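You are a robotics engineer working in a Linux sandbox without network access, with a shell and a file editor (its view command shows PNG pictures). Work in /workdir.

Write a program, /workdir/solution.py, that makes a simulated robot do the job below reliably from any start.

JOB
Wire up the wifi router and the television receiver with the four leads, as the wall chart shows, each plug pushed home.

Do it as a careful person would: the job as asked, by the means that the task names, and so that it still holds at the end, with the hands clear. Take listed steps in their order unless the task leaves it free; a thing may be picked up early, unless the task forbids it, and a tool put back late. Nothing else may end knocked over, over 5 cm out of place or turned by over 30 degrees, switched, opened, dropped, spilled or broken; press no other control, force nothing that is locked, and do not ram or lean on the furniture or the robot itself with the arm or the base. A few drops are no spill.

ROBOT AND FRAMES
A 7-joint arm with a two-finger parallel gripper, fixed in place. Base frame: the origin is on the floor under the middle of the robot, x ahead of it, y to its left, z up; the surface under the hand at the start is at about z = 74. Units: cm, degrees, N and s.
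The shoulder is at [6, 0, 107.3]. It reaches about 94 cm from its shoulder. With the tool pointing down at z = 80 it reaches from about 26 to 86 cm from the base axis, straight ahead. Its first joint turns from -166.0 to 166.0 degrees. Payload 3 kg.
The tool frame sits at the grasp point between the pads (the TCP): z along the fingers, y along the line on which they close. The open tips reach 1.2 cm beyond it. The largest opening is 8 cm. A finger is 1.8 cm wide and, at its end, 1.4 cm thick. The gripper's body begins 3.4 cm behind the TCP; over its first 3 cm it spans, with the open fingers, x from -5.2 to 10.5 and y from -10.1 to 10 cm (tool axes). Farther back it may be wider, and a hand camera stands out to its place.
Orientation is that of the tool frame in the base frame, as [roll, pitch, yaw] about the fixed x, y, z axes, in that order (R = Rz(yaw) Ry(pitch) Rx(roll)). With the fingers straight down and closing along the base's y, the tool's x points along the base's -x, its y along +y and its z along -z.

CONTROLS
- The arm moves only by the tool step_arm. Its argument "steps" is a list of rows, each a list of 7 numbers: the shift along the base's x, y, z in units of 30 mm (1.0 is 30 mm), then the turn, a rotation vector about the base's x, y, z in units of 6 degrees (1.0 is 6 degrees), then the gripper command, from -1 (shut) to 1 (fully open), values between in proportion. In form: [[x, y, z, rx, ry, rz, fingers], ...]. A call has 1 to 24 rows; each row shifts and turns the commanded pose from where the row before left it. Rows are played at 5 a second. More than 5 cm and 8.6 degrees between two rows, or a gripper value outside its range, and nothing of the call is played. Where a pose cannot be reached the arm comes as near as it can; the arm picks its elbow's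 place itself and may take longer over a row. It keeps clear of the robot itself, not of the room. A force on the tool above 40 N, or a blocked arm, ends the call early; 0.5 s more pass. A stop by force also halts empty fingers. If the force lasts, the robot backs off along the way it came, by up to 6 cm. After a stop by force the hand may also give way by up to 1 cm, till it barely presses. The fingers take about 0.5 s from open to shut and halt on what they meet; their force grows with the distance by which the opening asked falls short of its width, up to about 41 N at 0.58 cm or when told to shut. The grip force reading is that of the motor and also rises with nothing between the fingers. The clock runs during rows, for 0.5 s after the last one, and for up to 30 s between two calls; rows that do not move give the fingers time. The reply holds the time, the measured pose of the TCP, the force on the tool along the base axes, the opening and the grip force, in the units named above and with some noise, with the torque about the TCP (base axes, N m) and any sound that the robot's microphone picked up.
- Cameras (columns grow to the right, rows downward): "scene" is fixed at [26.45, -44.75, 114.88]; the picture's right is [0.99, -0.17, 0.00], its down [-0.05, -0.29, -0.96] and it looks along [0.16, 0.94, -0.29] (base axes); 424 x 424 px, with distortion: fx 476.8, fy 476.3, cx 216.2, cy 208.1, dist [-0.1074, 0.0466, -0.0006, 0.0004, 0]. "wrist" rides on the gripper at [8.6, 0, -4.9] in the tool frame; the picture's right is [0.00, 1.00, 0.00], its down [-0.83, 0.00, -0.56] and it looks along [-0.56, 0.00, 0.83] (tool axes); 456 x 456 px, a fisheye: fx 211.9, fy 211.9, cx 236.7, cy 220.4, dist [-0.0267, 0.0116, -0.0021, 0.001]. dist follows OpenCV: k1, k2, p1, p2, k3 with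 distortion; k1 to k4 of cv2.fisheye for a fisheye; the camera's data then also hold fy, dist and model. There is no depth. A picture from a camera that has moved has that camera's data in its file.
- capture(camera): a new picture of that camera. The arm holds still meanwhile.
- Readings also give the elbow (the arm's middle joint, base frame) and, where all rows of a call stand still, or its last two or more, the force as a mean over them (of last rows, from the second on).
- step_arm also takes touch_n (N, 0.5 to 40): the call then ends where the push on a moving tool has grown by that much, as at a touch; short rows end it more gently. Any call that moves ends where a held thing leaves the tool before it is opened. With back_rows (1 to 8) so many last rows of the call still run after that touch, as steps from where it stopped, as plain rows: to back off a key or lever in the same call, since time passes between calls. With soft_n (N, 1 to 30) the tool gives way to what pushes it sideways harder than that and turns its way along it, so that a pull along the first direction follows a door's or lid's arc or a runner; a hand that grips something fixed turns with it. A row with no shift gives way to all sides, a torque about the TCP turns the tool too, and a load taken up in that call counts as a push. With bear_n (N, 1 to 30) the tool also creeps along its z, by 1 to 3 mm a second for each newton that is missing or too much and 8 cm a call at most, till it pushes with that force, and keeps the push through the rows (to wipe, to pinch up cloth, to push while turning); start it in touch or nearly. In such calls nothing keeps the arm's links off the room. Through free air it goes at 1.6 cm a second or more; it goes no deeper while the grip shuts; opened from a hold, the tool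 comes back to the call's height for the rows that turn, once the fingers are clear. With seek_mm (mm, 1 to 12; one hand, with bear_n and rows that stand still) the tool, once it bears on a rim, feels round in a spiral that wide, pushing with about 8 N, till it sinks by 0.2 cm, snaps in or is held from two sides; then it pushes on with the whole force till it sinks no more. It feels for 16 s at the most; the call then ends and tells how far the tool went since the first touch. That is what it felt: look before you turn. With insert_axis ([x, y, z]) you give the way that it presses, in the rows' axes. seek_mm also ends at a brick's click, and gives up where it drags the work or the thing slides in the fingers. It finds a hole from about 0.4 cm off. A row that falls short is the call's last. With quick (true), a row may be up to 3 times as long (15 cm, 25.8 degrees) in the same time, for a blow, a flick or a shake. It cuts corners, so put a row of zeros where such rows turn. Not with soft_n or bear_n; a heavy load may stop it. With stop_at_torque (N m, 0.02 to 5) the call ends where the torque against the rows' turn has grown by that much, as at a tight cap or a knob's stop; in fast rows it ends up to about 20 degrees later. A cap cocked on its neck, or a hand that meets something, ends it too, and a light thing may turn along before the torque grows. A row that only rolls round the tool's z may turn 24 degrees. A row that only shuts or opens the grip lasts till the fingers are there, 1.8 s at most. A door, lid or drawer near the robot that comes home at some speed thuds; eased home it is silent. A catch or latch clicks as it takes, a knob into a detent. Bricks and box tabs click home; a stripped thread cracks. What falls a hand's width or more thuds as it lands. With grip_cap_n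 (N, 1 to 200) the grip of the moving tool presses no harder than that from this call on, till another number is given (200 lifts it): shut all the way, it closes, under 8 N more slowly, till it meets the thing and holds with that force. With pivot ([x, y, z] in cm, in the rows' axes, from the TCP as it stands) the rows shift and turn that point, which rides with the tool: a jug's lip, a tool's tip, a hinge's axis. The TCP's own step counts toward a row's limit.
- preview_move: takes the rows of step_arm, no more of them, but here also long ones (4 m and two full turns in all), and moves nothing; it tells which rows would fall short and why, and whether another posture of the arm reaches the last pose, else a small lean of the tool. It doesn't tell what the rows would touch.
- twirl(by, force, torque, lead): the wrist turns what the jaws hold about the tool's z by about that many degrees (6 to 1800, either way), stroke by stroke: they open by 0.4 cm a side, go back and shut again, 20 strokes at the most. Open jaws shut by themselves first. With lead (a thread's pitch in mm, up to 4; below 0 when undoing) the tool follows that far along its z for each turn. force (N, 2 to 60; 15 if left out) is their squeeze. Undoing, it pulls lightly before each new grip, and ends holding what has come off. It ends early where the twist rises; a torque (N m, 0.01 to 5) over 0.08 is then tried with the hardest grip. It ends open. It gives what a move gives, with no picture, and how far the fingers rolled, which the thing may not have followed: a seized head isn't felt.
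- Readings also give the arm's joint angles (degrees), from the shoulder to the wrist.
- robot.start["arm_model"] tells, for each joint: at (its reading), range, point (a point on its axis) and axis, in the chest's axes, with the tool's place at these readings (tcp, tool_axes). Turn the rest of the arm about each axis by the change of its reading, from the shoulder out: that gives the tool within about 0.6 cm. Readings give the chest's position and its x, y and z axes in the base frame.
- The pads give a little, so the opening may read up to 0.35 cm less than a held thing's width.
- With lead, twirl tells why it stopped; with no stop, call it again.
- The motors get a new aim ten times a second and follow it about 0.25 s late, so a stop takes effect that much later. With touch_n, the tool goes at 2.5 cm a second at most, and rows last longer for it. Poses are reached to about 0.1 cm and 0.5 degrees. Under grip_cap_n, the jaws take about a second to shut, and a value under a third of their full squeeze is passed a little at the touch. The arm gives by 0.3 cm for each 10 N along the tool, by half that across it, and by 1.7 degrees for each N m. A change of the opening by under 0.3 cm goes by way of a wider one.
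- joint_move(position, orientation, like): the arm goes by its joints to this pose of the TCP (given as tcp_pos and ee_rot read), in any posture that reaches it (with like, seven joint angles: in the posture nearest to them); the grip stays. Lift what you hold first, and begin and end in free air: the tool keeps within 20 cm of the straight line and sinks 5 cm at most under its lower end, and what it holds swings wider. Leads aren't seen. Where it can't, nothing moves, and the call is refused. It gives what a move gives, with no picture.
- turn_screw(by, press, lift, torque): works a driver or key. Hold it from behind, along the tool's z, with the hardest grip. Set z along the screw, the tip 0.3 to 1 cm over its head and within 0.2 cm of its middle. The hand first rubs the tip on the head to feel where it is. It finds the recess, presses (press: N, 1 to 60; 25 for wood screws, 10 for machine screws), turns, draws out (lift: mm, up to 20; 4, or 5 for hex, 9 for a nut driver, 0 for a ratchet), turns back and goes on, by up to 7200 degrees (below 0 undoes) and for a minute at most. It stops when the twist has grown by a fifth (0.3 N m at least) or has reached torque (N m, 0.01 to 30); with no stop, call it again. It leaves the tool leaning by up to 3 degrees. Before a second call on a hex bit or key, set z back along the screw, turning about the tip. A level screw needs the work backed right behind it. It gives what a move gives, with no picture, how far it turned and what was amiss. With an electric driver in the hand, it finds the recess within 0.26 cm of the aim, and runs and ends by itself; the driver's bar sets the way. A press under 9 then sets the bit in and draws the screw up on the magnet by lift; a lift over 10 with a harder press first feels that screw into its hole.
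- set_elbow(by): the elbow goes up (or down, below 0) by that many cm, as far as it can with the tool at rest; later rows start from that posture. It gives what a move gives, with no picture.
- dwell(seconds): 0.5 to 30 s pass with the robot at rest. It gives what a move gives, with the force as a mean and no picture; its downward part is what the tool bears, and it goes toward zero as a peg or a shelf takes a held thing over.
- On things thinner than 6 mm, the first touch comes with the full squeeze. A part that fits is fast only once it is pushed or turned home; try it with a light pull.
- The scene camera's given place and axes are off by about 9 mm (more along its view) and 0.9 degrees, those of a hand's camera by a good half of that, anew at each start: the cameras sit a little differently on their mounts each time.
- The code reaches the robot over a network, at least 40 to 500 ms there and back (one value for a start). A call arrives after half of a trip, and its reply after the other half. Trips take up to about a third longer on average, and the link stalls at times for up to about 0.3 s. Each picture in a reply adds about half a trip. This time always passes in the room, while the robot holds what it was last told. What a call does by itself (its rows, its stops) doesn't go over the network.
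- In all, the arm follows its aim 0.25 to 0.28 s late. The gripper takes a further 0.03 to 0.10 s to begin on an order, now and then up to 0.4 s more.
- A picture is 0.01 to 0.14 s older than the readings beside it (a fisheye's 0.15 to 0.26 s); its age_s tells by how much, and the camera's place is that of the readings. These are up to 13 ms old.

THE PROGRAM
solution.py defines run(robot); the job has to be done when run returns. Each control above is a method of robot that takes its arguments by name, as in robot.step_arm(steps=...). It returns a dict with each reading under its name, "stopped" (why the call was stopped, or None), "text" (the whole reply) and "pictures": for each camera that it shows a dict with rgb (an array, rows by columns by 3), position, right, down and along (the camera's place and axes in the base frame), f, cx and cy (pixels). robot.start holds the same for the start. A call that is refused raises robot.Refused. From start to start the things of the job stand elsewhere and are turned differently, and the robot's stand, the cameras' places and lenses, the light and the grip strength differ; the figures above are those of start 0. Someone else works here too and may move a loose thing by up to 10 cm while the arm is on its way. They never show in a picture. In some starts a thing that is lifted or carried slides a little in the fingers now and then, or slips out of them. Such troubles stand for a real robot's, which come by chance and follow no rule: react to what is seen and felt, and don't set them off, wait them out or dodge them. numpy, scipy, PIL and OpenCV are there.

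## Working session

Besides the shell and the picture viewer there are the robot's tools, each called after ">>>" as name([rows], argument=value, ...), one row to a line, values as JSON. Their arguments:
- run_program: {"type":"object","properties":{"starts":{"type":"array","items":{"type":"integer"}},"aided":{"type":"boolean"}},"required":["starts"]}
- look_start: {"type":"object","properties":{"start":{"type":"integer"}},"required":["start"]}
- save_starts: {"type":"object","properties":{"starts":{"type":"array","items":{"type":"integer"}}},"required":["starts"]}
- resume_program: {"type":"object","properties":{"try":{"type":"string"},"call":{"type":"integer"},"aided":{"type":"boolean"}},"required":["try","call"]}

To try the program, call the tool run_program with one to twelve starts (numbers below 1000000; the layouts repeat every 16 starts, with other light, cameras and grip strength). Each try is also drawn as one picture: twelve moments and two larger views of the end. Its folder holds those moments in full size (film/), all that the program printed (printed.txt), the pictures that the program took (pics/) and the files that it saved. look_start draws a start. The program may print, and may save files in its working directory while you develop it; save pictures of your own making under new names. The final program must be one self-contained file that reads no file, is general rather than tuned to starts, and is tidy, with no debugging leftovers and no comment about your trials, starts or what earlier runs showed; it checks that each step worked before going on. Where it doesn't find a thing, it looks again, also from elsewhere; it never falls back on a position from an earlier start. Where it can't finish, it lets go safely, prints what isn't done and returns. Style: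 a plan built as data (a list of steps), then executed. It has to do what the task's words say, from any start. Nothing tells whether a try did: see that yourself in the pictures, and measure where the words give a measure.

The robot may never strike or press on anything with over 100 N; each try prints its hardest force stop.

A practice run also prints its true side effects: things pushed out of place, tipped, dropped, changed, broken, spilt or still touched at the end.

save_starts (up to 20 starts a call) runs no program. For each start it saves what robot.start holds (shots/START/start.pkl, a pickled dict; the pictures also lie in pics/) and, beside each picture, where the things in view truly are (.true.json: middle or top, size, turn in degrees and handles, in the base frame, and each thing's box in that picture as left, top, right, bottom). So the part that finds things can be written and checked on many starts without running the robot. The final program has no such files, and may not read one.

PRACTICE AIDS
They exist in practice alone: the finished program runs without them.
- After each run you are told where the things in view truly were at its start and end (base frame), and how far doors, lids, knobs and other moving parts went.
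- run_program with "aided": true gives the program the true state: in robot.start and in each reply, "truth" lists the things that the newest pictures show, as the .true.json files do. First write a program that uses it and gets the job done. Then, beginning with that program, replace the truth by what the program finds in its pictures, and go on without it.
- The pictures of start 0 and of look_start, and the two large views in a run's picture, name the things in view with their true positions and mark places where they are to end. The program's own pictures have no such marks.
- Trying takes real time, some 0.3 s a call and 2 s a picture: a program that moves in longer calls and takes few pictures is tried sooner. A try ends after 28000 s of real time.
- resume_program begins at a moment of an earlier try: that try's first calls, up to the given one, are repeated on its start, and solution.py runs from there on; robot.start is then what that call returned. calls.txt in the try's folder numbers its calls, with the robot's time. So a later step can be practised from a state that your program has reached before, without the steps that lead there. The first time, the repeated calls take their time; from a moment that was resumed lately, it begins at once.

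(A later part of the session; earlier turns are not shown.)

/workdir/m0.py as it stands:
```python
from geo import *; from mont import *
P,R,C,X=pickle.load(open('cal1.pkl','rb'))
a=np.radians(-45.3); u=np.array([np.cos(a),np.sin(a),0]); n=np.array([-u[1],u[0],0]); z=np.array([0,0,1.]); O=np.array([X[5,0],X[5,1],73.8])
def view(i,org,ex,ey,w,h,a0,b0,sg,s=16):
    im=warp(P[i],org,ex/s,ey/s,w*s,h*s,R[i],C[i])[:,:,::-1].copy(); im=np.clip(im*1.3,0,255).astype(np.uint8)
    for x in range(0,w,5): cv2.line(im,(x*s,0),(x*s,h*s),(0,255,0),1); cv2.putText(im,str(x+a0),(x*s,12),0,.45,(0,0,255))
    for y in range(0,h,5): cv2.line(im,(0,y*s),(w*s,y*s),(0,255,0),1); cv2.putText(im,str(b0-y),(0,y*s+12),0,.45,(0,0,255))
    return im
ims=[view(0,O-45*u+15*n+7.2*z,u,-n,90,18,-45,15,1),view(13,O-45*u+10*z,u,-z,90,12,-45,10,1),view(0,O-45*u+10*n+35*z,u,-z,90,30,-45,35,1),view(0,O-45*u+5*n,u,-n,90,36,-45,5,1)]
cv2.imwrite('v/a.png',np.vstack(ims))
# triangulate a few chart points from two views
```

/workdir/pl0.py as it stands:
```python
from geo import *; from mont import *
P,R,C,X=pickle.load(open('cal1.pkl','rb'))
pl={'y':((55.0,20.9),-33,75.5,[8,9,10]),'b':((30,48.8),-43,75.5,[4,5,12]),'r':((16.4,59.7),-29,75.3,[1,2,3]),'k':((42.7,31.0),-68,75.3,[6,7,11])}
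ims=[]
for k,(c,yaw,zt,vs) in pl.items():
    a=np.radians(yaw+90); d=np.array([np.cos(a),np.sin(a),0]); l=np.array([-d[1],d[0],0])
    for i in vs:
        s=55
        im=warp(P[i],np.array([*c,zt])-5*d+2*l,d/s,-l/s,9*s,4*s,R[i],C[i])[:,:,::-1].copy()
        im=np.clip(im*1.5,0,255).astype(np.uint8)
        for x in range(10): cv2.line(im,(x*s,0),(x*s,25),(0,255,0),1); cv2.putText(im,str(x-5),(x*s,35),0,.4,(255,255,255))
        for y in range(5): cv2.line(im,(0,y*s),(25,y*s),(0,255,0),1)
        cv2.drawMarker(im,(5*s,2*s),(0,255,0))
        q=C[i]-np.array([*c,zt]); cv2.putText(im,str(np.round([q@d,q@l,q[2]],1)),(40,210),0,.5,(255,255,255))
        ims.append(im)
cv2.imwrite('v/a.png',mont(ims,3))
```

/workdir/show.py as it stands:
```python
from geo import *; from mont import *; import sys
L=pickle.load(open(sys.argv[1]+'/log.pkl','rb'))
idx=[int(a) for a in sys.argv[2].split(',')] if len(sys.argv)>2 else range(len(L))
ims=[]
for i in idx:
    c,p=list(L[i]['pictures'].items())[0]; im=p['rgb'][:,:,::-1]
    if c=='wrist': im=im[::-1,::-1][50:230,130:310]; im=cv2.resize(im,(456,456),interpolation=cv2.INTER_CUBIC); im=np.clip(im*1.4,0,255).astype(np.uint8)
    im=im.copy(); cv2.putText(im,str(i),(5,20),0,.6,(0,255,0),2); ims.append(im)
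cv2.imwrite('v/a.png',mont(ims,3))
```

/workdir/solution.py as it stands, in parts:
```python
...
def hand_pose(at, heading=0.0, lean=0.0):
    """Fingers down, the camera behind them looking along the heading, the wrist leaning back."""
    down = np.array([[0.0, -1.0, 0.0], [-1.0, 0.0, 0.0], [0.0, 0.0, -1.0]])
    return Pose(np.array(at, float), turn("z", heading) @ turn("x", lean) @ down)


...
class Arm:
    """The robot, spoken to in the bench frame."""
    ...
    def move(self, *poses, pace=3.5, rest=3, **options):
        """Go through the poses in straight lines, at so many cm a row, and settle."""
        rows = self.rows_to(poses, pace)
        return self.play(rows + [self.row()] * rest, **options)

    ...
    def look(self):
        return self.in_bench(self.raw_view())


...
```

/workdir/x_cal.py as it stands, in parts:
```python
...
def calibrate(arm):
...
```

```bash
cd /workdir && cat x_cal.py x_prim.py x_run.py shim.py dev.py mkviews.py film.py
```

```text
CALIBRATION_POSES = [
    ((-14, -12, 12), 35, 0), ((-26, -7, 8.5), 0, 12), ((-14, -12, 12), -35, 25), ((0, -7, 8.5), 0, 12),
    ((14, -12, 12), 35, 25), ((26, -7, 8.5), 0, 12), ((14, -12, 12), -35, 0)]
def calibrate(arm):
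    robot=arm.robot
    views=[View.of(robot.start['pictures']['scene']),View.of(robot.start['pictures']['wrist'],arm.measured())]
    arm.bench,fit=locate_bench(views); print('fit',fit,arm.bench.at)
    here=arm.pose
    arm.move(hand_pose((here.at[0],-18,max(here.at[2],24))),hand_pose((0,-15,16),0,15))
    raw=arm.raw_view(); shift,fit=match_socket_row(arm.in_bench(raw)); print('row',shift,fit)
    arm.bench=arm.bench@small_pose([*shift,0,0,0])
    sightings=[]
    for k,p in enumerate([None]+CALIBRATION_POSES):
        if p: arm.move(hand_pose(*p)); raw=arm.raw_view()
        found=find_sockets(arm.in_bench(raw),1.5 if k<3 else .7,arm.gap)
        if found: sightings.append((raw,found))
        arm.bench,arm.seat,err=fit_bench(sightings,arm.bench)
        print(len(found),arm.bench.at.round(3),np.degrees(np.arctan2(arm.bench.axes[1,0],arm.bench.axes[0,0])).round(2),arm.seat.at.round(3),Rotation.from_matrix(arm.seat.axes).as_rotvec(degrees=True).round(2),round(err,3))
    return sightings
_LOG=open('dbg.txt','w')
def dbg(*a): print(*a,file=_LOG,flush=True)
def ang(p): return np.round(Rotation.from_matrix(p.axes).as_euler('ZXY',degrees=True),1)
def sight(arm): return Sight.of(arm.look(),arm.gap)
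def survey(arm):
    S=[]; xs=(-22,0,22) if arm.pose.at[0]<0 else (22,0,-22)
    for x in xs:
        arm.move(hand_pose((x,-10,19),0,0)); S.append(sight(arm))
    T=[(t['name'][:3],arm.bench.inverse().apply(t['centre']).round(1).tolist(),(t.get('yaw') or 0)+45,t.get('tilt')) for t in arm.robot.truth if 'plug' in t['name']]
    dbg('truth',T)
    return S
def plugs(S,c):
    return [p for f,p in spot_plugs(desk_map(S,c),SHAPES[LEADS[c]]) if f>.6 and p.at[1]<-3.5]
LEAN=10
def pick(arm,c,p):
    sh=SHAPES[LEADS[c]]; h=heading_of(p); ahead=p.axes[:,1]
    arm.opening=4.0
    top=p.at*[1,1,0]+ahead*2.5+[0,0,11]; top[1]=min(top[1],-4)
    arm.move(hand_pose(top,h,0)); a=sight(arm)
    arm.move(hand_pose(p.at*[1,1,0]+[0,0,7],h,LEAN)); b=sight(arm)
    q,iou=fit_plug([a,b],c,p); dbg(c,'fit',q.at.round(2),ang(q),round(iou,2))
    h=heading_of(q); at=q.at*[1,1,0]-q.axes[:,1]*0.15
    arm.opening=sh.width+1.0
    arm.move(hand_pose(at+[0,0,3.5],h,LEAN))
    ok=arm.move(hand_pose(at+[0,0,1.5],h,LEAN),pace=.5,touch_n=4); dbg('down',ok,arm.pose.at.round(2))
    arm.set_fingers(0); dbg('gap',arm.gap,arm.reading['gripper_force']); sight(arm)
    flat=Pose(np.array([*q.at[:2],sh.height/2]),turn('z',h))
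    held=arm.pose.inverse()@flat; held=Pose(held.at*[1,0,1],(hand_pose((0,0,0),0,LEAN).axes).T)
    return held
def insert(arm,c,held,name,via=()):
    sh=SHAPES[LEADS[c]]; x=SOCKETS[name][0]
    def hand(gapy,dz=0): return Pose(np.array([x,-gapy,SOCKET_Z+dz])-sh.tip,np.eye(3))@held.inverse()
    arm.move(arm.pose.shifted([0,0,5]),*via,hand(3,2),hand(1.0),pace=2); s=sight(arm); arm.robot.capture(camera='scene')
    dbg('carried',arm.gap,arm.force.round(1),arm.reading['stopped'])
    ok=arm.move(hand(-0.4),pace=.25,rest=0,touch_n=2.5); tip=(arm.pose@held).apply(sh.tip); dbg('touch',ok,tip.round(2))
    arm.play([arm.row()]*2,bear_n=18,seek_mm=4,insert_axis=[float(v) for v in arm.bench.axes[:,1]])
    tip=(arm.pose@held).apply(sh.tip); dbg('seek',tip.round(2),arm.reading['time_s'],arm.reading['text'].split('\\n')[-1] if 0 else [l for l in arm.reading['text'].split('\n') if l.startswith(('heard','stopped','the tool'))])
    arm.aim=arm.measured(); sight(arm)
    arm.set_fingers(sh.width+1.0); dbg('released',arm.reading.get('heard'))
    arm.move(arm.pose.shifted([0,-1,5]),arm.pose.shifted([0,-5,9]),rest=0); arm.opening=8
def run(robot):
    arm=Arm(robot)
    import io,contextlib
    with contextlib.redirect_stdout(io.StringIO()): calibrate(arm)
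    for c,side,name in [('red',1,'panel POWER'),('red',0,'router POWER'),('black',0,'panel SCREEN'),('black',1,'receiver VIDEO'),('yellow',0,'router WAN'),('yellow',1,'panel WIFI'),('blue',1,'receiver LAN'),('blue',0,'panel FILMS')]:
        S=survey(arm); P=sorted(plugs(S,c),key=lambda p:p.at[0]); dbg(c,[(p.at.round(1),heading_of(p)) for p in P])
        if not P: continue
        p=P[-1 if side else 0]
        held=pick(arm,c,p)
        x=SOCKETS[name][0]
        insert(arm,c,held,name,via=[hand_pose((x,-9,8),0,LEAN)] if abs(x-p.at[0])>15 else [])
    survey(arm)


# ---- development recorder
import pickle as _pk, time as _tm
class _Rec:
    def __init__(s,robot,replay=None,upto=0):
        s._r=robot; s.log=[]; s.Refused=robot.Refused if robot is not None else Exception
        s.old=replay; s.upto=upto
        s.start=replay[0][2] if replay else robot.start
        s._add('start',{},s.start)
    def _add(s,name,k,r):
        q=dict(r)
        q['pictures']={c:{**p,'rgb':cv2.imencode('.png',np.asarray(p['rgb']))[1]} for c,p in r.get('pictures',{}).items()}
        s.log.append((name,k,q))
    def __getattr__(s,name):
        def call(**k):
            i=len(s.log)
            if s.old and i<=s.upto:
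                assert s.old[i][0]==name,(i,name,s.old[i][0]); r=s.old[i][2]
            else: r=getattr(s._r,name)(**k)
            s._add(name,k,r)
            if 'truth' in r: s.truth=r['truth']
            return r
        return call
def _load(path):
    L=_pk.load(open(path,'rb'))
    for _,_,r in L:
        for p in r['pictures'].values(): p['rgb']=cv2.imdecode(p['rgb'],cv2.IMREAD_UNCHANGED)
    return L
_REPLAY=None
_run=run
def run(robot):
    rec=_Rec(robot,_load(_REPLAY[0]),_REPLAY[1]) if _REPLAY else _Rec(robot)
    try: _run(rec)
    finally: _pk.dump(rec.log,open('rec.pkl','wb'))
import glob,json,sys,pickle,io,contextlib
from mont import mont
def loadsrc(*extra):
    g={}
    code=''.join(open(f).read() for f in sorted(glob.glob('/workdir/src/*.py')))+''.join(open(f).read() for f in extra)
    exec(compile(code,'src','exec'),g); return g
import cv2,numpy as np
def loadrec(path):
    L=pickle.load(open(path+'/rec.pkl','rb'))
    for _,_,r in L:
        for p in r['pictures'].values(): p['rgb']=cv2.imdecode(p['rgb'],cv2.IMREAD_UNCHANGED)
    return L
class Replay:
    Refused=KeyError
    def __init__(s,L): s.L=L; s.i=0; s.start=L[0][2]
    def __getattr__(s,name):
        def call(**k):
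            s.i+=1
            if s.i>=len(s.L): raise StopIteration
            assert s.L[s.i][0]==name,(s.i,name,s.L[s.i][0]); return s.L[s.i][2]
        return call
def bgr(rgb,gain=1): return np.clip(rgb[:,:,::-1]*gain,0,255).astype(np.uint8).copy()
def loadviews(g,path):
    d=pickle.load(open(path+'/views.pkl','rb')); B=g['Pose'](*d['bench']); out=[]
    for v in d['views']:
        T=[(t['name'].split()[0],B.inverse().apply(t['centre']),None if t.get('yaw') is None else t['yaw']+45,t.get('tilt')) for t in v['truth'] or [] if 'plug' in t['name']]
        out.append((g['View'](v['rgb'].astype(np.float32),v['lens'],g['Pose'](*v['pose']),g['Pose'](*v['hand'])),v['gap'],T))
    return out
def drawfit(g,sight,colour,pose,size=220):
    o=g['Outline'](sight,colour,pose); c=np.linspace(-3.6,3.6,size); plane=g['grid'](c,c,o.range).transpose(1,0,2)[::-1,::-1]
    im=bgr(sight.view.sample(o.eye+plane@o.axes.T,how=cv2.INTER_CUBIC),1.5); d=o.distance(plane[...,:2],pose)
    im[abs(d)<3.6/size*.8]=(0,255,0); return im
def ang(g,p): return np.round(g['Rotation'].from_matrix(p.axes).as_euler('ZXY',degrees=True),1)
from dev import *
globals().update(loadsrc('x_cal.py'))
D={}
for path in sys.argv[1:]:
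    L=loadrec(path); rb=Replay(L); arm=Arm(rb)
    with contextlib.redirect_stdout(io.StringIO()): calibrate(arm)
    vs=[]
    for name,k,r in L:
        if name=='capture':
            if 'wrist' in r['pictures']:
                v=arm.in_bench(arm.raw_view.__func__(type('A',(),{'robot':type('R',(),{'capture':lambda s,camera:r})(),'measured':arm.measured})()) if 0 else View.of(r['pictures']['wrist'],arm.measured()))
                vs.append(dict(rgb=v.rgb.astype(np.uint8),lens=v.lens,pose=(v.pose.at,v.pose.axes),hand=(v.hand.at,v.hand.axes),gap=arm.gap,truth=r.get('truth')))
        elif 'tcp_pos' in r: arm.reading=r
    pickle.dump(dict(views=vs,bench=(arm.bench.at,arm.bench.axes)),open(path+'/views.pkl','wb'))
from dev import *
# montage of a run's captures: film.py run camera [step] [first] [last]
import os
run,cam=sys.argv[1:3]; step=int(sys.argv[3]) if len(sys.argv)>3 else 1
fs=sorted(glob.glob(f'{run}/pics/*_{cam}.png'))[int(sys.argv[4]) if len(sys.argv)>4 else 0:int(sys.argv[5]) if len(sys.argv)>5 else None:step]
ims=[]
for f in fs:
    im=cv2.imread(f)
    if cam=='wrist': im=im[::-1,::-1][90:].copy()
    im=np.clip(im*1.25,0,255).astype(np.uint8); cv2.putText(im,os.path.basename(f)[:3],(5,20),0,.6,(0,255,0),2); ims.append(im)
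cv2.imwrite('v/a.png',mont(ims,4 if len(ims)>9 else 3,1))
```

```bash
cd /workdir && cat t_lay.py mont.py && ls runs/007_start0 runs/007_start0/film v && python t_lay.py >/dev/null 2>&1; ls -lt v | head -5; nproc; free -g
```

```text
from dev import *
from mont import load
g=loadsrc(); globals().update(g)
ims=[]
for s in range(16):
    st=load(s); hand=Pose(np.array(st['tcp_pos']),Rotation.from_euler('xyz',st['ee_rot'],degrees=True).as_matrix())
    vs=[View.of(st['pictures']['scene']),View.of(st['pictures']['wrist'],hand)]
    B,f=locate_bench(vs[:1]); k=5
    im=bgr(vs[0].sample(B.apply(grid(np.arange(-46,46,1/k),np.arange(4,-40,-1/k),.5).transpose(1,0,2)),how=cv2.INTER_CUBIC),1.3)
    px=lambda x,y:(int((x+46)*k),int((4-y)*k))
    for a,b,d in [(-31,-5,21),(-21,-10,15),(10,21,15),(5,31,21)]: cv2.rectangle(im,px(a,0),px(b,-d),(255,255,255),1)
    cv2.putText(im,str(s),(5,20),0,.7,(0,255,0),2); ims.append(im)
cv2.imwrite('v/a.png',mont(ims,4))
import sys,cv2,numpy as np,pickle
def mont(ims,cols,scale=1):
    ims=[cv2.resize(i,None,fx=scale,fy=scale,interpolation=cv2.INTER_CUBIC) for i in ims]
    h=max(i.shape[0] for i in ims);w=max(i.shape[1] for i in ims)
    rows=(len(ims)+cols-1)//cols
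    o=np.zeros((rows*h,cols*w,3),np.uint8)
    for k,i in enumerate(ims):
        o[k//cols*h:k//cols*h+i.shape[0],k%cols*w:k%cols*w+i.shape[1]]=i
    return o
def load(s): return pickle.load(open(f'shots/{s}/start.pkl','rb'))
if __name__=='__main__':
    for cam in ['scene','wrist']:
        for g in range(4):
            ims=[load(s)['pictures'][cam]['rgb'][:,:,::-1].copy() for s in range(g*4,g*4+4)]
            cv2.imwrite(f'v/{cam}{g}.png',mont(ims,2,1.8))
runs/007_start0:
calls.txt
dbg.txt
film
film.png
pics
printed.txt
rec.pkl
solution.py

runs/007_start0/film:
00_0s.png
01_26s.png
02_43s.png
03_63s.png
04_81s.png
05_105s.png
06_122s.png
07_149s.png
08_174s.png
09_218s.png
10_256s.png
11_292s.png

v:
a.png
scene0.png
scene1.png
scene2.png
scene3.png
wrist0.png
wrist1.png
wrist2.png
wrist3.png
total 23924
-rw-r--r-- 1 agent agent 2261394 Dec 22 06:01 a.png
-rw-r--r-- 1 agent agent 2838962 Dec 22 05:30 wrist3.png
-rw-r--r-- 1 agent agent 2794559 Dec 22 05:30 wrist2.png
-rw-r--r-- 1 agent agent 2797709 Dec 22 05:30 wrist1.png
2
               total        used        free      shared  buff/cache   available
Mem:               3           0           3           0           0           3
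Swap:              0           0           0
```

View /workdir/v/a.png

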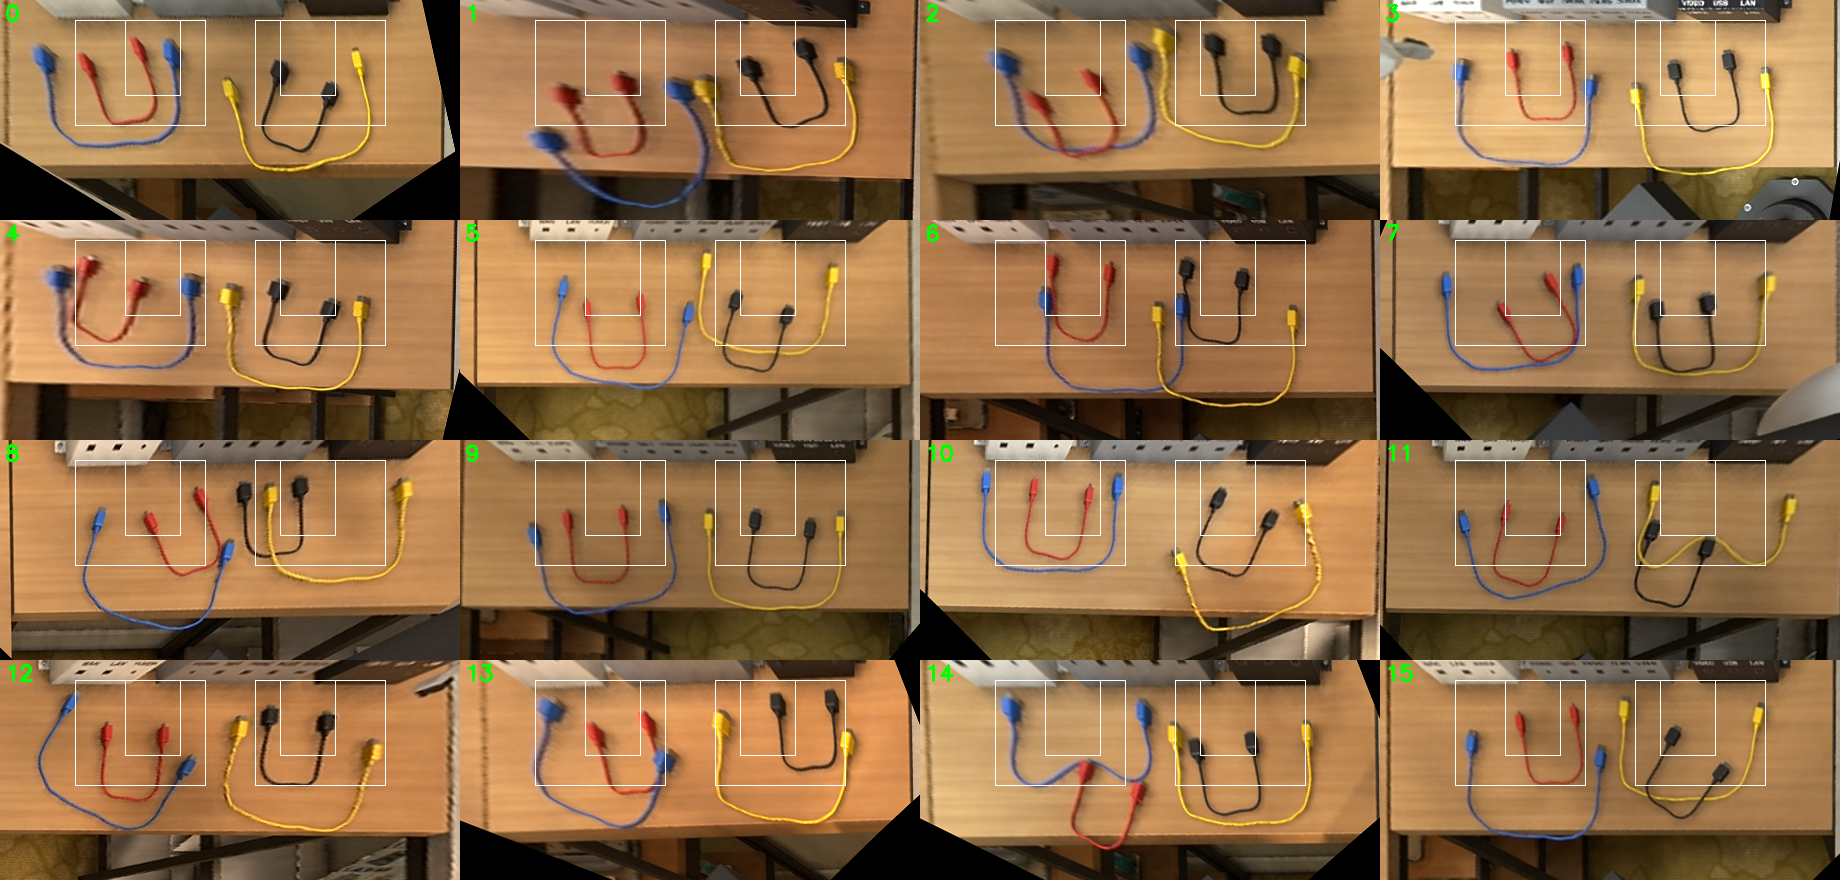

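View /workdir/runs/007_start3/film.png

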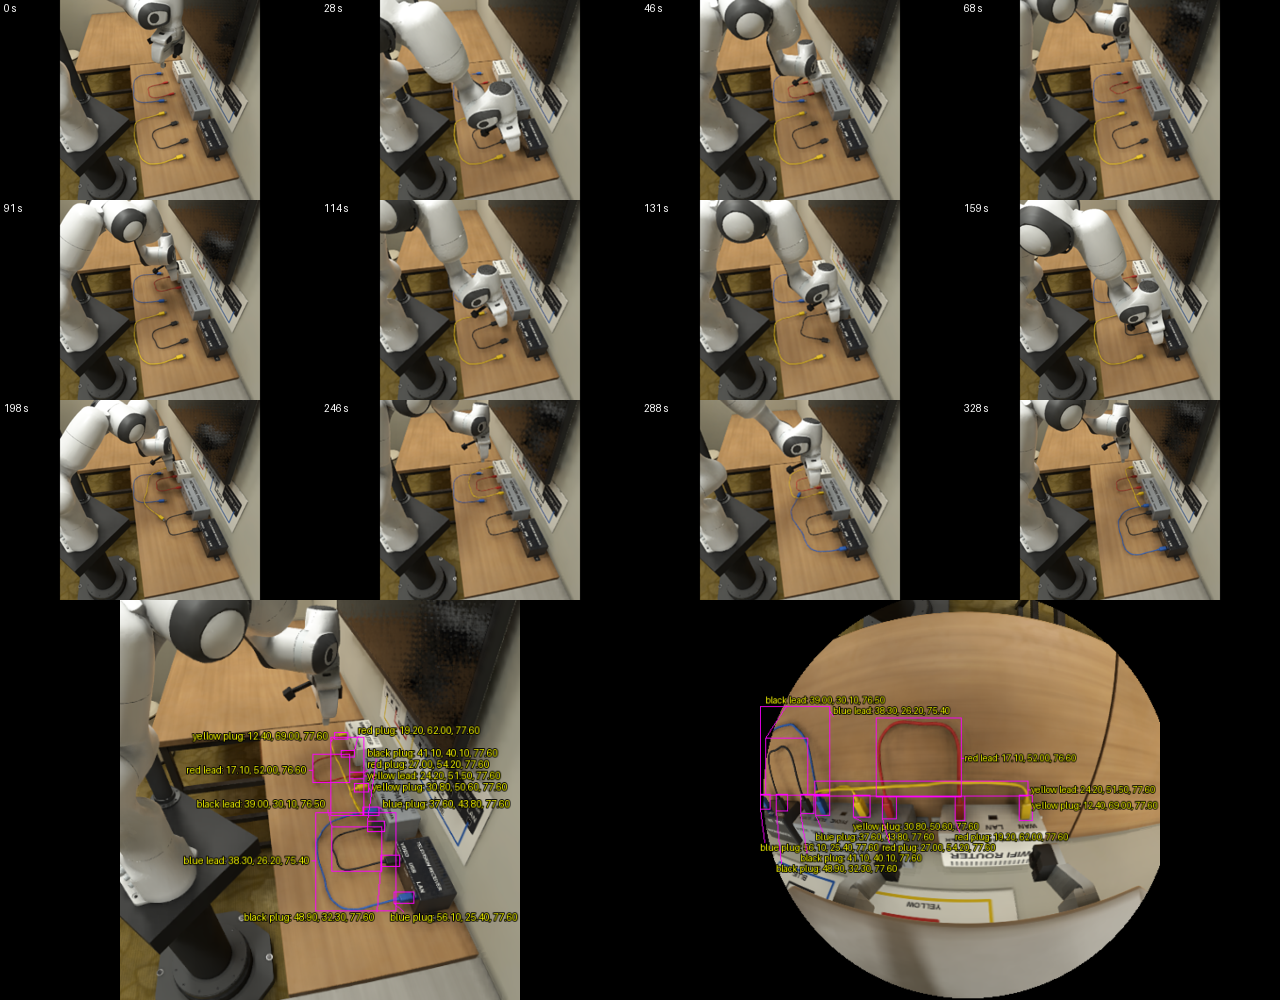

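```bash
cd /workdir && mkdir -p old && mv ba0.py ba1.py geo.py lib0.py m0.py pl0.py show.py old/ && rm -f cal0.pkl cal1.pkl && cat > x_run.py <<'EOF'
def run(robot):
    arm=Arm(robot)
    import io,contextlib
    with contextlib.redirect_stdout(io.StringIO()): calibrate(arm)
    for x in (14,-14):
        arm.move(hand_pose((x,-12,17),0,40)); arm.look()
    for k,x in enumerate((-36,-24,-12,0,12,24,36)):
        arm.move(hand_pose((x,-5,17),0,0) if k%2 else hand_pose((x,-19,16),0,-10)); arm.look()
EOF
cat src/*.py x_cal.py x_run.py shim.py > solution.py
```

```text
(no output)
```

>>> run_program(starts=[8,9,10,11,12,13,14,15,1,2,6,7], aided=true)

```text
start 8: the program ran to its end; ended at 63 s after 34 calls; force stops 0; side effects: none; picture: runs/008_start8/film.png
truly, at the start (base frame, cm): yellow lead middle [45.5, 17.6, 74.4]; yellow plug middle [44.6, 35.4, 74.8], turned -44.0 degrees; yellow plug middle [63.3, 17.3, 74.7], turned -44.0 degrees; blue lead middle [13.7, 39.1, 74.1]; blue plug middle [17.9, 56.4, 74.7], turned -61.0 degrees; blue plug middle [30.7, 33.7, 74.7], turned -61.0 degrees; red lead middle [27.0, 38.8, 74.3]; red plug middle [24.8, 48.8, 74.6], turned -20.0 degrees; red plug middle [35.2, 45.0, 74.6], turned -20.0 degrees; black lead middle [40.4, 29.4, 74.3]; black plug middle [41.8, 39.5, 74.6], turned -41.0 degrees; black plug middle [50.1, 32.3, 74.6], turned -41.0 degrees; blue face cloth middle [70.1, -18.6, 75.5], its own corners [[64.1, -11.0, 74.3], [71.9, -12.9, 74.1], [79.4, -23.2, 74.3], [60.9, -23.7, 74.1]], 31% lying open
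truly, at the end (base frame, cm): yellow lead middle [45.5, 17.6, 74.4]; yellow plug middle [44.6, 35.4, 74.8], turned -44.0 degrees; yellow plug middle [63.3, 17.3, 74.7], turned -44.0 degrees; blue lead middle [13.7, 39.1, 74.1]; blue plug middle [17.9, 56.4, 74.7], turned -61.0 degrees; blue plug middle [30.7, 33.7, 74.7], turned -61.0 degrees; red lead middle [27.0, 38.8, 74.3]; red plug middle [24.8, 48.8, 74.6], turned -20.0 degrees; red plug middle [35.2, 45.0, 74.6], turned -20.0 degrees; black lead middle [40.4, 29.4, 74.3]; black plug middle [41.8, 39.5, 74.6], turned -41.0 degrees; black plug middle [50.1, 32.3, 74.6], turned -41.0 degrees; blue face cloth middle [70.1, -18.6, 75.5], its own corners [[64.1, -11.0, 74.3], [71.9, -12.9, 74.1], [79.4, -23.2, 74.3], [60.9, -23.7, 74.1]], 31% lying open; folded yellow t-shirt middle [54.8, -30.3, 75.0], turned -46.0 degrees; folded yellow t-shirt middle [54.8, -30.9, 77.0], turned -44.0 degrees

start 9: the program ran to its end; ended at 64 s after 34 calls; force stops 0; side effects: none; picture: runs/008_start9/film.png
truly, at the start (base frame, cm): yellow lead middle [48.2, 21.8, 74.3]; yellow plug middle [47.8, 39.6, 74.7], turned -46.0 degrees; yellow plug middle [66.0, 21.0, 74.7], turned -46.0 degrees; blue lead middle [25.2, 44.5, 74.3]; blue plug middle [21.3, 61.9, 74.7], turned -34.0 degrees; blue plug middle [42.7, 47.2, 74.7], turned -34.0 degrees; red lead middle [26.6, 49.3, 74.3]; red plug middle [27.9, 59.5, 74.6], turned -40.0 degrees; red plug middle [36.4, 52.4, 74.6], turned -40.0 degrees; black lead middle [50.7, 23.9, 74.3]; black plug middle [54.4, 33.4, 74.6], turned -54.0 degrees; black plug middle [60.9, 24.5, 74.6], turned -54.0 degrees
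truly, at the end (base frame, cm): yellow lead middle [48.2, 21.8, 74.3]; yellow plug middle [47.8, 39.6, 74.7], turned -46.0 degrees; yellow plug middle [66.0, 21.0, 74.7], turned -46.0 degrees; blue lead middle [25.2, 44.5, 74.3]; blue plug middle [42.7, 47.2, 74.7], turned -34.0 degrees; red lead middle [26.6, 49.3, 74.3]; red plug middle [36.4, 52.4, 74.6], turned -40.0 degrees; black lead middle [50.7, 23.9, 74.3]; black plug middle [54.4, 33.4, 74.6], turned -54.0 degrees; black plug middle [60.9, 24.5, 74.6], turned -54.0 degrees; blue face cloth middle [77.2, -11.5, 75.5], its own corners [[71.2, -3.9, 74.3], [78.9, -5.9, 74.1], [86.4, -16.1, 74.3], [68.0, -16.6, 74.1]], 31% lying open; folded yellow t-shirt middle [61.8, -23.3, 75.0], turned -46.0 degrees; folded yellow t-shirt middle [61.9, -23.8, 77.0], turned -44.0 degrees

start 10: the program ran to its end; ended at 61 s after 34 calls; force stops 0; side effects: none; picture: runs/008_start10/film.png
truly, at the start (base frame, cm): yellow lead middle [46.3, 14.7, 74.2]; yellow plug middle [38.8, 30.8, 74.7], turned -22.0 degrees; yellow plug middle [62.9, 21.1, 74.7], turned -22.0 degrees; blue lead middle [22.4, 50.9, 74.3]; blue plug middle [22.1, 68.7, 74.7], turned -46.0 degrees; blue plug middle [40.2, 50.0, 74.7], turned -46.0 degrees; red lead middle [24.7, 51.7, 74.3]; red plug middle [28.1, 61.3, 74.6], turned -52.0 degrees; red plug middle [34.8, 52.6, 74.6], turned -52.0 degrees; black lead middle [47.1, 25.9, 74.3]; black plug middle [52.7, 34.4, 74.6], turned -66.0 degrees; black plug middle [57.2, 24.3, 74.6], turned -66.0 degrees
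truly, at the end (base frame, cm): yellow lead middle [46.3, 14.7, 74.2]; yellow plug middle [38.8, 30.8, 74.7], turned -22.0 degrees; yellow plug middle [62.9, 21.1, 74.7], turned -22.0 degrees; blue lead middle [22.4, 50.9, 74.3]; blue plug middle [22.1, 68.7, 74.7], turned -46.0 degrees; blue plug middle [40.2, 50.0, 74.7], turned -46.0 degrees; red lead middle [24.7, 51.7, 74.3]; red plug middle [28.1, 61.3, 74.6], turned -52.0 degrees; red plug middle [34.8, 52.6, 74.6], turned -52.0 degrees; black lead middle [47.1, 25.9, 74.3]; black plug middle [52.7, 34.4, 74.6], turned -66.0 degrees; black plug middle [57.2, 24.3, 74.6], turned -66.0 degrees; blue face cloth middle [73.7, -15.0, 75.5], its own corners [[67.6, -7.4, 74.3], [75.4, -9.4, 74.1], [82.9, -19.6, 74.3], [64.4, -20.1, 74.1]], 31% lying open; folded yellow t-shirt middle [58.3, -26.8, 75.0], turned -46.0 degrees; folded yellow t-shirt middle [58.4, -27.4, 77.0], turned -44.0 degrees

start 11: the program ran to its end; ended at 56 s after 34 calls; force stops 0; side effects: none; picture: runs/008_start11/film.png
truly, at the start (base frame, cm): yellow lead middle [46.6, 20.7, 74.3]; yellow plug middle [46.3, 35.1, 74.7], turned -50.0 degrees; yellow plug middle [63.0, 15.1, 74.7], turned -50.0 degrees; blue lead middle [21.5, 39.8, 74.3]; blue plug middle [16.0, 56.7, 74.7], turned -29.0 degrees; blue plug middle [38.8, 44.1, 74.7], turned -29.0 degrees; red lead middle [19.2, 43.4, 74.3]; red plug middle [23.4, 52.6, 74.6], turned -57.0 degrees; red plug middle [29.4, 43.4, 74.6], turned -57.0 degrees; black lead middle [36.2, 20.9, 74.3]; black plug middle [41.2, 29.9, 74.6], turned -62.0 degrees; black plug middle [46.4, 20.2, 74.7], turned -62.0 degrees
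truly, at the end (base frame, cm): yellow lead middle [46.6, 20.7, 74.3]; yellow plug middle [46.3, 35.1, 74.7], turned -50.0 degrees; yellow plug middle [63.0, 15.1, 74.7], turned -50.0 degrees; blue lead middle [21.5, 39.8, 74.3]; blue plug middle [16.0, 56.7, 74.7], turned -29.0 degrees; blue plug middle [38.8, 44.1, 74.7], turned -29.0 degrees; red lead middle [19.2, 43.4, 74.3]; red plug middle [23.4, 52.6, 74.6], turned -57.0 degrees; red plug middle [29.4, 43.4, 74.6], turned -57.0 degrees; black lead middle [36.2, 20.9, 74.3]; black plug middle [41.2, 29.9, 74.6], turned -62.0 degrees; black plug middle [46.4, 20.2, 74.7], turned -62.0 degrees; blue face cloth middle [70.1, -18.6, 75.5], its own corners [[64.1, -11.0, 74.3], [71.9, -12.9, 74.1], [79.4, -23.2, 74.3], [60.9, -23.7, 74.1]], 31% lying open; folded yellow t-shirt middle [54.8, -30.3, 75.0], turned -46.0 degrees; folded yellow t-shirt middle [54.8, -30.9, 77.0], turned -44.0 degrees

start 12: the program ran to its end; ended at 57 s after 34 calls; force stops 0; side effects: none; picture: runs/008_start12/film.png
truly, at the start (base frame, cm): yellow lead middle [42.1, 29.4, 74.3]; yellow plug middle [44.6, 47.0, 74.7], turned -55.0 degrees; yellow plug middle [59.5, 25.7, 74.7], turned -55.0 degrees; blue lead middle [16.8, 58.0, 74.3]; blue plug middle [24.9, 73.8, 74.7], turned -74.0 degrees; blue plug middle [32.0, 48.8, 74.7], turned -74.0 degrees; red lead middle [23.3, 54.6, 74.3]; red plug middle [25.8, 64.5, 74.6], turned -47.0 degrees; red plug middle [33.3, 56.5, 74.6], turned -47.0 degrees; black lead middle [47.4, 34.7, 74.3]; black plug middle [50.7, 44.4, 74.6], turned -51.0 degrees; black plug middle [57.6, 35.8, 74.6], turned -51.0 degrees
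truly, at the end (base frame, cm): yellow lead middle [42.1, 29.4, 74.3]; yellow plug middle [44.6, 47.0, 74.7], turned -55.0 degrees; yellow plug middle [59.5, 25.7, 74.7], turned -55.0 degrees; blue lead middle [16.8, 58.0, 74.3]; blue plug middle [24.9, 73.8, 74.7], turned -74.0 degrees; blue plug middle [32.0, 48.8, 74.7], turned -74.0 degrees; red lead middle [23.3, 54.6, 74.3]; red plug middle [25.8, 64.5, 74.6], turned -47.0 degrees; red plug middle [33.3, 56.5, 74.6], turned -47.0 degrees; black lead middle [47.4, 34.7, 74.3]; black plug middle [50.7, 44.4, 74.6], turned -51.0 degrees; black plug middle [57.6, 35.8, 74.6], turned -51.0 degrees; blue face cloth middle [73.7, -7.9, 75.5], its own corners [[67.6, -0.4, 74.3], [75.4, -2.3, 74.1], [82.9, -12.6, 74.3], [64.4, -13.0, 74.1]], 31% lying open; folded yellow t-shirt middle [58.3, -19.7, 75.0], turned -46.0 degrees; folded yellow t-shirt middle [58.4, -20.3, 77.0], turned -44.0 degrees

start 13: the program ran to its end; ended at 56 s after 34 calls; force stops 0; side effects: none; picture: runs/008_start13/film.png
truly, at the start (base frame, cm): yellow lead middle [34.4, 22.4, 74.3]; yellow plug middle [37.0, 40.0, 74.7], turned -55.0 degrees; yellow plug middle [51.8, 18.6, 74.7], turned -55.0 degrees; blue lead middle [7.8, 51.8, 74.3]; blue plug middle [14.9, 68.1, 74.7], turned -70.0 degrees; blue plug middle [23.6, 43.6, 74.7], turned -70.0 degrees; red lead middle [17.1, 47.8, 74.3]; red plug middle [17.7, 58.0, 74.6], turned -35.0 degrees; red plug middle [26.6, 51.6, 74.6], turned -35.0 degrees; black lead middle [45.6, 24.5, 74.3]; black plug middle [47.6, 34.5, 74.6], turned -44.0 degrees; black plug middle [55.5, 26.8, 74.6], turned -44.0 degrees
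truly, at the end (base frame, cm): yellow lead middle [34.4, 22.4, 74.3]; yellow plug middle [37.0, 40.0, 74.7], turned -55.0 degrees; yellow plug middle [51.8, 18.6, 74.7], turned -55.0 degrees; blue lead middle [7.8, 51.8, 74.3]; blue plug middle [14.9, 68.1, 74.7], turned -70.0 degrees; blue plug middle [23.6, 43.6, 74.7], turned -70.0 degrees; red lead middle [17.1, 47.8, 74.3]; red plug middle [17.7, 58.0, 74.6], turned -35.0 degrees; red plug middle [26.6, 51.6, 74.6], turned -35.0 degrees; black lead middle [45.6, 24.5, 74.3]; black plug middle [47.6, 34.5, 74.6], turned -44.0 degrees; black plug middle [55.5, 26.8, 74.6], turned -44.0 degrees; blue face cloth middle [63.0, -11.5, 75.5], its own corners [[57.0, -3.9, 74.3], [64.8, -5.9, 74.1], [72.3, -16.1, 74.3], [53.8, -16.6, 74.1]], 31% lying open; folded yellow t-shirt middle [47.7, -23.3, 75.0], turned -46.0 degrees; folded yellow t-shirt middle [47.8, -23.8, 77.0], turned -44.0 degrees

start 14: the program ran to its end; ended at 61 s after 34 calls; force stops 0; side effects: none; picture: runs/008_start14/film.png
truly, at the start (base frame, cm): yellow lead middle [32.4, 26.3, 74.3]; yellow plug middle [31.7, 44.1, 74.7], turned -45.0 degrees; yellow plug middle [50.2, 25.8, 74.7], turned -45.0 degrees; blue lead middle [14.2, 54.8, 74.3]; blue plug middle [13.0, 70.7, 74.7], turned -48.0 degrees; blue plug middle [30.5, 51.6, 74.7], turned -48.0 degrees; red lead middle [8.5, 43.9, 74.3]; red plug middle [14.4, 52.3, 74.7], turned -68.0 degrees; red plug middle [18.6, 42.1, 74.6], turned -68.0 degrees; black lead middle [31.6, 29.2, 74.3]; black plug middle [32.7, 39.4, 74.6], turned -39.0 degrees; black plug middle [41.3, 32.5, 74.6], turned -39.0 degrees
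truly, at the end (base frame, cm): yellow lead middle [32.4, 26.3, 74.3]; yellow plug middle [31.7, 44.1, 74.7], turned -45.0 degrees; yellow plug middle [50.2, 25.8, 74.7], turned -45.0 degrees; blue lead middle [14.2, 54.8, 74.3]; blue plug middle [13.0, 70.7, 74.7], turned -48.0 degrees; blue plug middle [30.5, 51.6, 74.7], turned -48.0 degrees; red lead middle [8.5, 43.9, 74.3]; red plug middle [14.4, 52.3, 74.7], turned -68.0 degrees; red plug middle [18.6, 42.1, 74.6], turned -68.0 degrees; black lead middle [31.6, 29.2, 74.3]; black plug middle [32.7, 39.4, 74.6], turned -39.0 degrees; black plug middle [41.3, 32.5, 74.6], turned -39.0 degrees; blue face cloth middle [59.5, -7.9, 75.5], its own corners [[53.5, -0.4, 74.3], [61.3, -2.3, 74.1], [68.8, -12.6, 74.3], [50.3, -13.0, 74.1]], 31% lying open; folded yellow t-shirt middle [44.2, -19.7, 75.0], turned -46.0 degrees; folded yellow t-shirt middle [44.2, -20.3, 77.0], turned -44.0 degrees

start 15: the program ran to its end; ended at 61 s after 34 calls; force stops 0; side effects: none; picture: runs/008_start15/film.png
truly, at the start (base frame, cm): yellow lead middle [39.9, 24.6, 74.3]; yellow plug middle [40.8, 41.9, 74.7], turned -50.0 degrees; yellow plug middle [58.7, 22.1, 74.7], turned -58.0 degrees; blue lead middle [12.9, 41.2, 74.2]; blue plug middle [14.3, 58.9, 74.7], turned -52.0 degrees; blue plug middle [30.5, 38.6, 74.7], turned -52.0 degrees; red lead middle [23.2, 44.8, 74.3]; red plug middle [24.0, 55.0, 74.6], turned -37.0 degrees; red plug middle [32.8, 48.4, 74.6], turned -37.0 degrees; black lead middle [36.0, 23.8, 74.6]; black plug middle [43.6, 31.5, 74.6], turned -74.0 degrees; black plug middle [45.3, 19.5, 74.7], turned -82.0 degrees
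truly, at the end (base frame, cm): yellow lead middle [39.9, 24.6, 74.3]; yellow plug middle [40.8, 41.9, 74.7], turned -50.0 degrees; yellow plug middle [58.7, 22.1, 74.7], turned -58.0 degrees; blue lead middle [12.9, 41.2, 74.2]; blue plug middle [14.3, 58.9, 74.7], turned -52.0 degrees; blue plug middle [30.5, 38.6, 74.7], turned -52.0 degrees; red lead middle [23.2, 44.8, 74.3]; red plug middle [24.0, 55.0, 74.6], turned -37.0 degrees; red plug middle [32.8, 48.4, 74.6], turned -37.0 degrees; black lead middle [36.0, 23.8, 74.6]; black plug middle [43.6, 31.5, 74.6], turned -74.0 degrees; black plug middle [45.3, 19.5, 74.7], turned -82.0 degrees; blue face cloth middle [66.6, -15.0, 75.5], its own corners [[60.6, -7.4, 74.3], [68.3, -9.4, 74.1], [75.8, -19.6, 74.3], [57.4, -20.1, 74.1]], 31% lying open; folded yellow t-shirt middle [51.2, -26.8, 75.0], turned -46.0 degrees; folded yellow t-shirt middle [51.3, -27.4, 77.0], turned -44.0 degrees

start 1: the program ran to its end; ended at 52 s after 34 calls; force stops 0; side effects: none; picture: runs/008_start1/film.png
truly, at the start (base frame, cm): yellow lead middle [52.1, 13.1, 74.3]; yellow plug middle [48.7, 30.5, 74.7], turned -36.0 degrees; yellow plug middle [69.8, 15.3, 74.7], turned -36.0 degrees; blue lead middle [28.1, 27.5, 73.3]; blue plug middle [20.5, 43.6, 74.7], turned -22.0 degrees; blue plug middle [44.6, 33.8, 74.7], turned -22.0 degrees; red lead middle [28.8, 37.4, 74.3]; red plug middle [28.5, 47.6, 74.6], turned -31.0 degrees; red plug middle [38.0, 42.0, 74.6], turned -31.0 degrees; black lead middle [58.5, 17.9, 74.3]; black plug middle [57.1, 28.0, 74.6], turned -25.0 degrees; black plug middle [67.1, 23.4, 74.6], turned -25.0 degrees
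truly, at the end (base frame, cm): yellow lead middle [52.1, 13.1, 74.3]; yellow plug middle [48.7, 30.5, 74.7], turned -36.0 degrees; yellow plug middle [69.8, 15.3, 74.7], turned -36.0 degrees; blue lead middle [28.1, 27.5, 73.3]; blue plug middle [20.5, 43.6, 74.7], turned -22.0 degrees; blue plug middle [44.6, 33.8, 74.7], turned -22.0 degrees; red lead middle [28.8, 37.4, 74.3]; red plug middle [28.5, 47.6, 74.6], turned -31.0 degrees; red plug middle [38.0, 42.0, 74.6], turned -31.0 degrees; black lead middle [58.5, 17.9, 74.3]; black plug middle [57.1, 28.0, 74.6], turned -25.0 degrees; black plug middle [67.1, 23.4, 74.6], turned -25.0 degrees; blue face cloth middle [77.2, -18.6, 75.5], its own corners [[71.2, -11.0, 74.3], [78.9, -12.9, 74.1], [86.4, -23.2, 74.3], [68.0, -23.7, 74.1]], 31% lying open; folded yellow t-shirt middle [61.8, -30.3, 75.0], turned -46.0 degrees; folded yellow t-shirt middle [61.9, -30.9, 77.0], turned -44.0 degrees

start 2: the program ran to its end; ended at 52 s after 34 calls; force stops 0; side effects: none; picture: runs/008_start2/film.png
truly, at the start (base frame, cm): yellow lead middle [41.7, 28.1, 74.3]; yellow plug middle [45.1, 45.6, 74.7], turned -58.0 degrees; yellow plug middle [58.9, 23.6, 74.7], turned -58.0 degrees; blue lead middle [21.8, 46.9, 74.3]; blue plug middle [20.6, 64.9, 74.7], turned -43.0 degrees; blue plug middle [39.4, 47.0, 74.7], turned -44.0 degrees; red lead middle [20.6, 45.4, 74.6]; red plug middle [19.1, 55.6, 74.6], turned -24.0 degrees; red plug middle [29.5, 50.7, 74.6], turned -26.0 degrees; black lead middle [48.2, 28.5, 74.3]; black plug middle [50.8, 38.4, 74.6], turned -47.0 degrees; black plug middle [58.3, 30.3, 74.6], turned -47.0 degrees
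truly, at the end (base frame, cm): yellow lead middle [41.7, 28.1, 74.3]; yellow plug middle [45.1, 45.6, 74.7], turned -58.0 degrees; yellow plug middle [58.9, 23.6, 74.7], turned -58.0 degrees; blue lead middle [21.8, 46.9, 74.3]; blue plug middle [20.6, 64.9, 74.7], turned -43.0 degrees; blue plug middle [39.4, 47.0, 74.7], turned -44.0 degrees; red lead middle [20.6, 45.4, 74.6]; red plug middle [19.1, 55.6, 74.6], turned -24.0 degrees; red plug middle [29.5, 50.7, 74.6], turned -26.0 degrees; black lead middle [48.2, 28.5, 74.3]; black plug middle [50.8, 38.4, 74.6], turned -47.0 degrees; black plug middle [58.3, 30.3, 74.6], turned -47.0 degrees; blue face cloth middle [70.1, -11.5, 75.5], its own corners [[64.1, -3.9, 74.3], [71.9, -5.9, 74.1], [79.4, -16.1, 74.3], [60.9, -16.6, 74.1]], 31% lying open; folded yellow t-shirt middle [54.8, -23.3, 75.0], turned -46.0 degrees; folded yellow t-shirt middle [54.8, -23.8, 77.0], turned -44.0 degrees

start 6: the program ran to its end; ended at 57 s after 34 calls; force stops 0; side effects: none; picture: runs/008_start6/film.png
truly, at the start (base frame, cm): yellow lead middle [27.6, 25.0, 74.1]; yellow plug middle [27.5, 42.7, 74.7], turned -47.0 degrees; yellow plug middle [45.4, 23.8, 74.7], turned -46.0 degrees; blue lead middle [13.9, 42.3, 74.3]; blue plug middle [14.2, 60.1, 74.7], turned -48.0 degrees; blue plug middle [31.6, 40.8, 74.7], turned -48.0 degrees; red lead middle [16.5, 54.1, 74.3]; red plug middle [20.1, 64.2, 74.6], turned -54.0 degrees; red plug middle [26.5, 55.2, 74.6], turned -54.0 degrees; black lead middle [34.1, 35.1, 74.3]; black plug middle [37.6, 45.3, 74.6], turned -56.0 degrees; black plug middle [43.7, 36.2, 74.6], turned -56.0 degrees
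truly, at the end (base frame, cm): yellow lead middle [27.6, 25.0, 74.1]; yellow plug middle [27.5, 42.7, 74.7], turned -47.0 degrees; yellow plug middle [45.4, 23.8, 74.7], turned -46.0 degrees; blue lead middle [13.9, 42.3, 74.3]; blue plug middle [14.2, 60.1, 74.7], turned -48.0 degrees; blue plug middle [31.6, 40.8, 74.7], turned -48.0 degrees; red lead middle [16.5, 54.1, 74.3]; red plug middle [20.1, 64.2, 74.6], turned -54.0 degrees; red plug middle [26.5, 55.2, 74.6], turned -54.0 degrees; black lead middle [34.1, 35.1, 74.3]; black plug middle [37.6, 45.3, 74.6], turned -56.0 degrees; black plug middle [43.7, 36.2, 74.6], turned -56.0 degrees; blue face cloth middle [59.5, -7.9, 75.5], its own corners [[53.5, -0.4, 74.3], [61.3, -2.3, 74.1], [68.8, -12.6, 74.3], [50.3, -13.0, 74.1]], 31% lying open; folded yellow t-shirt middle [44.2, -19.7, 75.0], turned -46.0 degrees; folded yellow t-shirt middle [44.2, -20.3, 77.0], turned -44.0 degrees

start 7: the program ran to its end; ended at 51 s after 34 calls; force stops 0; side effects: none; picture: runs/008_start7/film.png
truly, at the start (base frame, cm): yellow lead middle [41.7, 11.1, 74.3]; yellow plug middle [41.0, 28.4, 74.7], turned -47.0 degrees; yellow plug middle [60.1, 10.8, 74.7], turned -49.0 degrees; blue lead middle [16.2, 37.6, 74.3]; blue plug middle [14.3, 55.3, 74.7], turned -41.0 degrees; blue plug middle [34.0, 38.4, 74.7], turned -41.0 degrees; red lead middle [22.3, 34.1, 74.3]; red plug middle [18.9, 43.7, 74.6], turned -13.0 degrees; red plug middle [29.6, 41.2, 74.6], turned -13.0 degrees; black lead middle [39.8, 12.5, 74.4]; black plug middle [40.8, 22.5, 74.6], turned -39.0 degrees; black plug middle [49.1, 16.3, 74.6], turned -35.0 degrees
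truly, at the end (base frame, cm): yellow lead middle [41.7, 11.1, 74.3]; yellow plug middle [41.0, 28.4, 74.7], turned -47.0 degrees; yellow plug middle [60.1, 10.8, 74.7], turned -49.0 degrees; blue lead middle [16.2, 37.6, 74.3]; blue plug middle [14.3, 55.3, 74.7], turned -41.0 degrees; blue plug middle [34.0, 38.4, 74.7], turned -41.0 degrees; red lead middle [22.3, 34.1, 74.3]; red plug middle [18.9, 43.7, 74.6], turned -13.0 degrees; red plug middle [29.6, 41.2, 74.6], turned -13.0 degrees; black lead middle [39.8, 12.5, 74.4]; black plug middle [40.8, 22.5, 74.6], turned -39.0 degrees; black plug middle [49.1, 16.3, 74.6], turned -35.0 degrees
```

```bash
cd /workdir && time python mkviews.py runs/008_start{1,2,6,7,8,9,10,11,12,13,14,15} runs/007_start0 runs/007_start3 && python film.py runs/008_start8 wrist 1 9
```

```text
real	1m28.171s
user	1m27.702s
sys	0m3.943s
```

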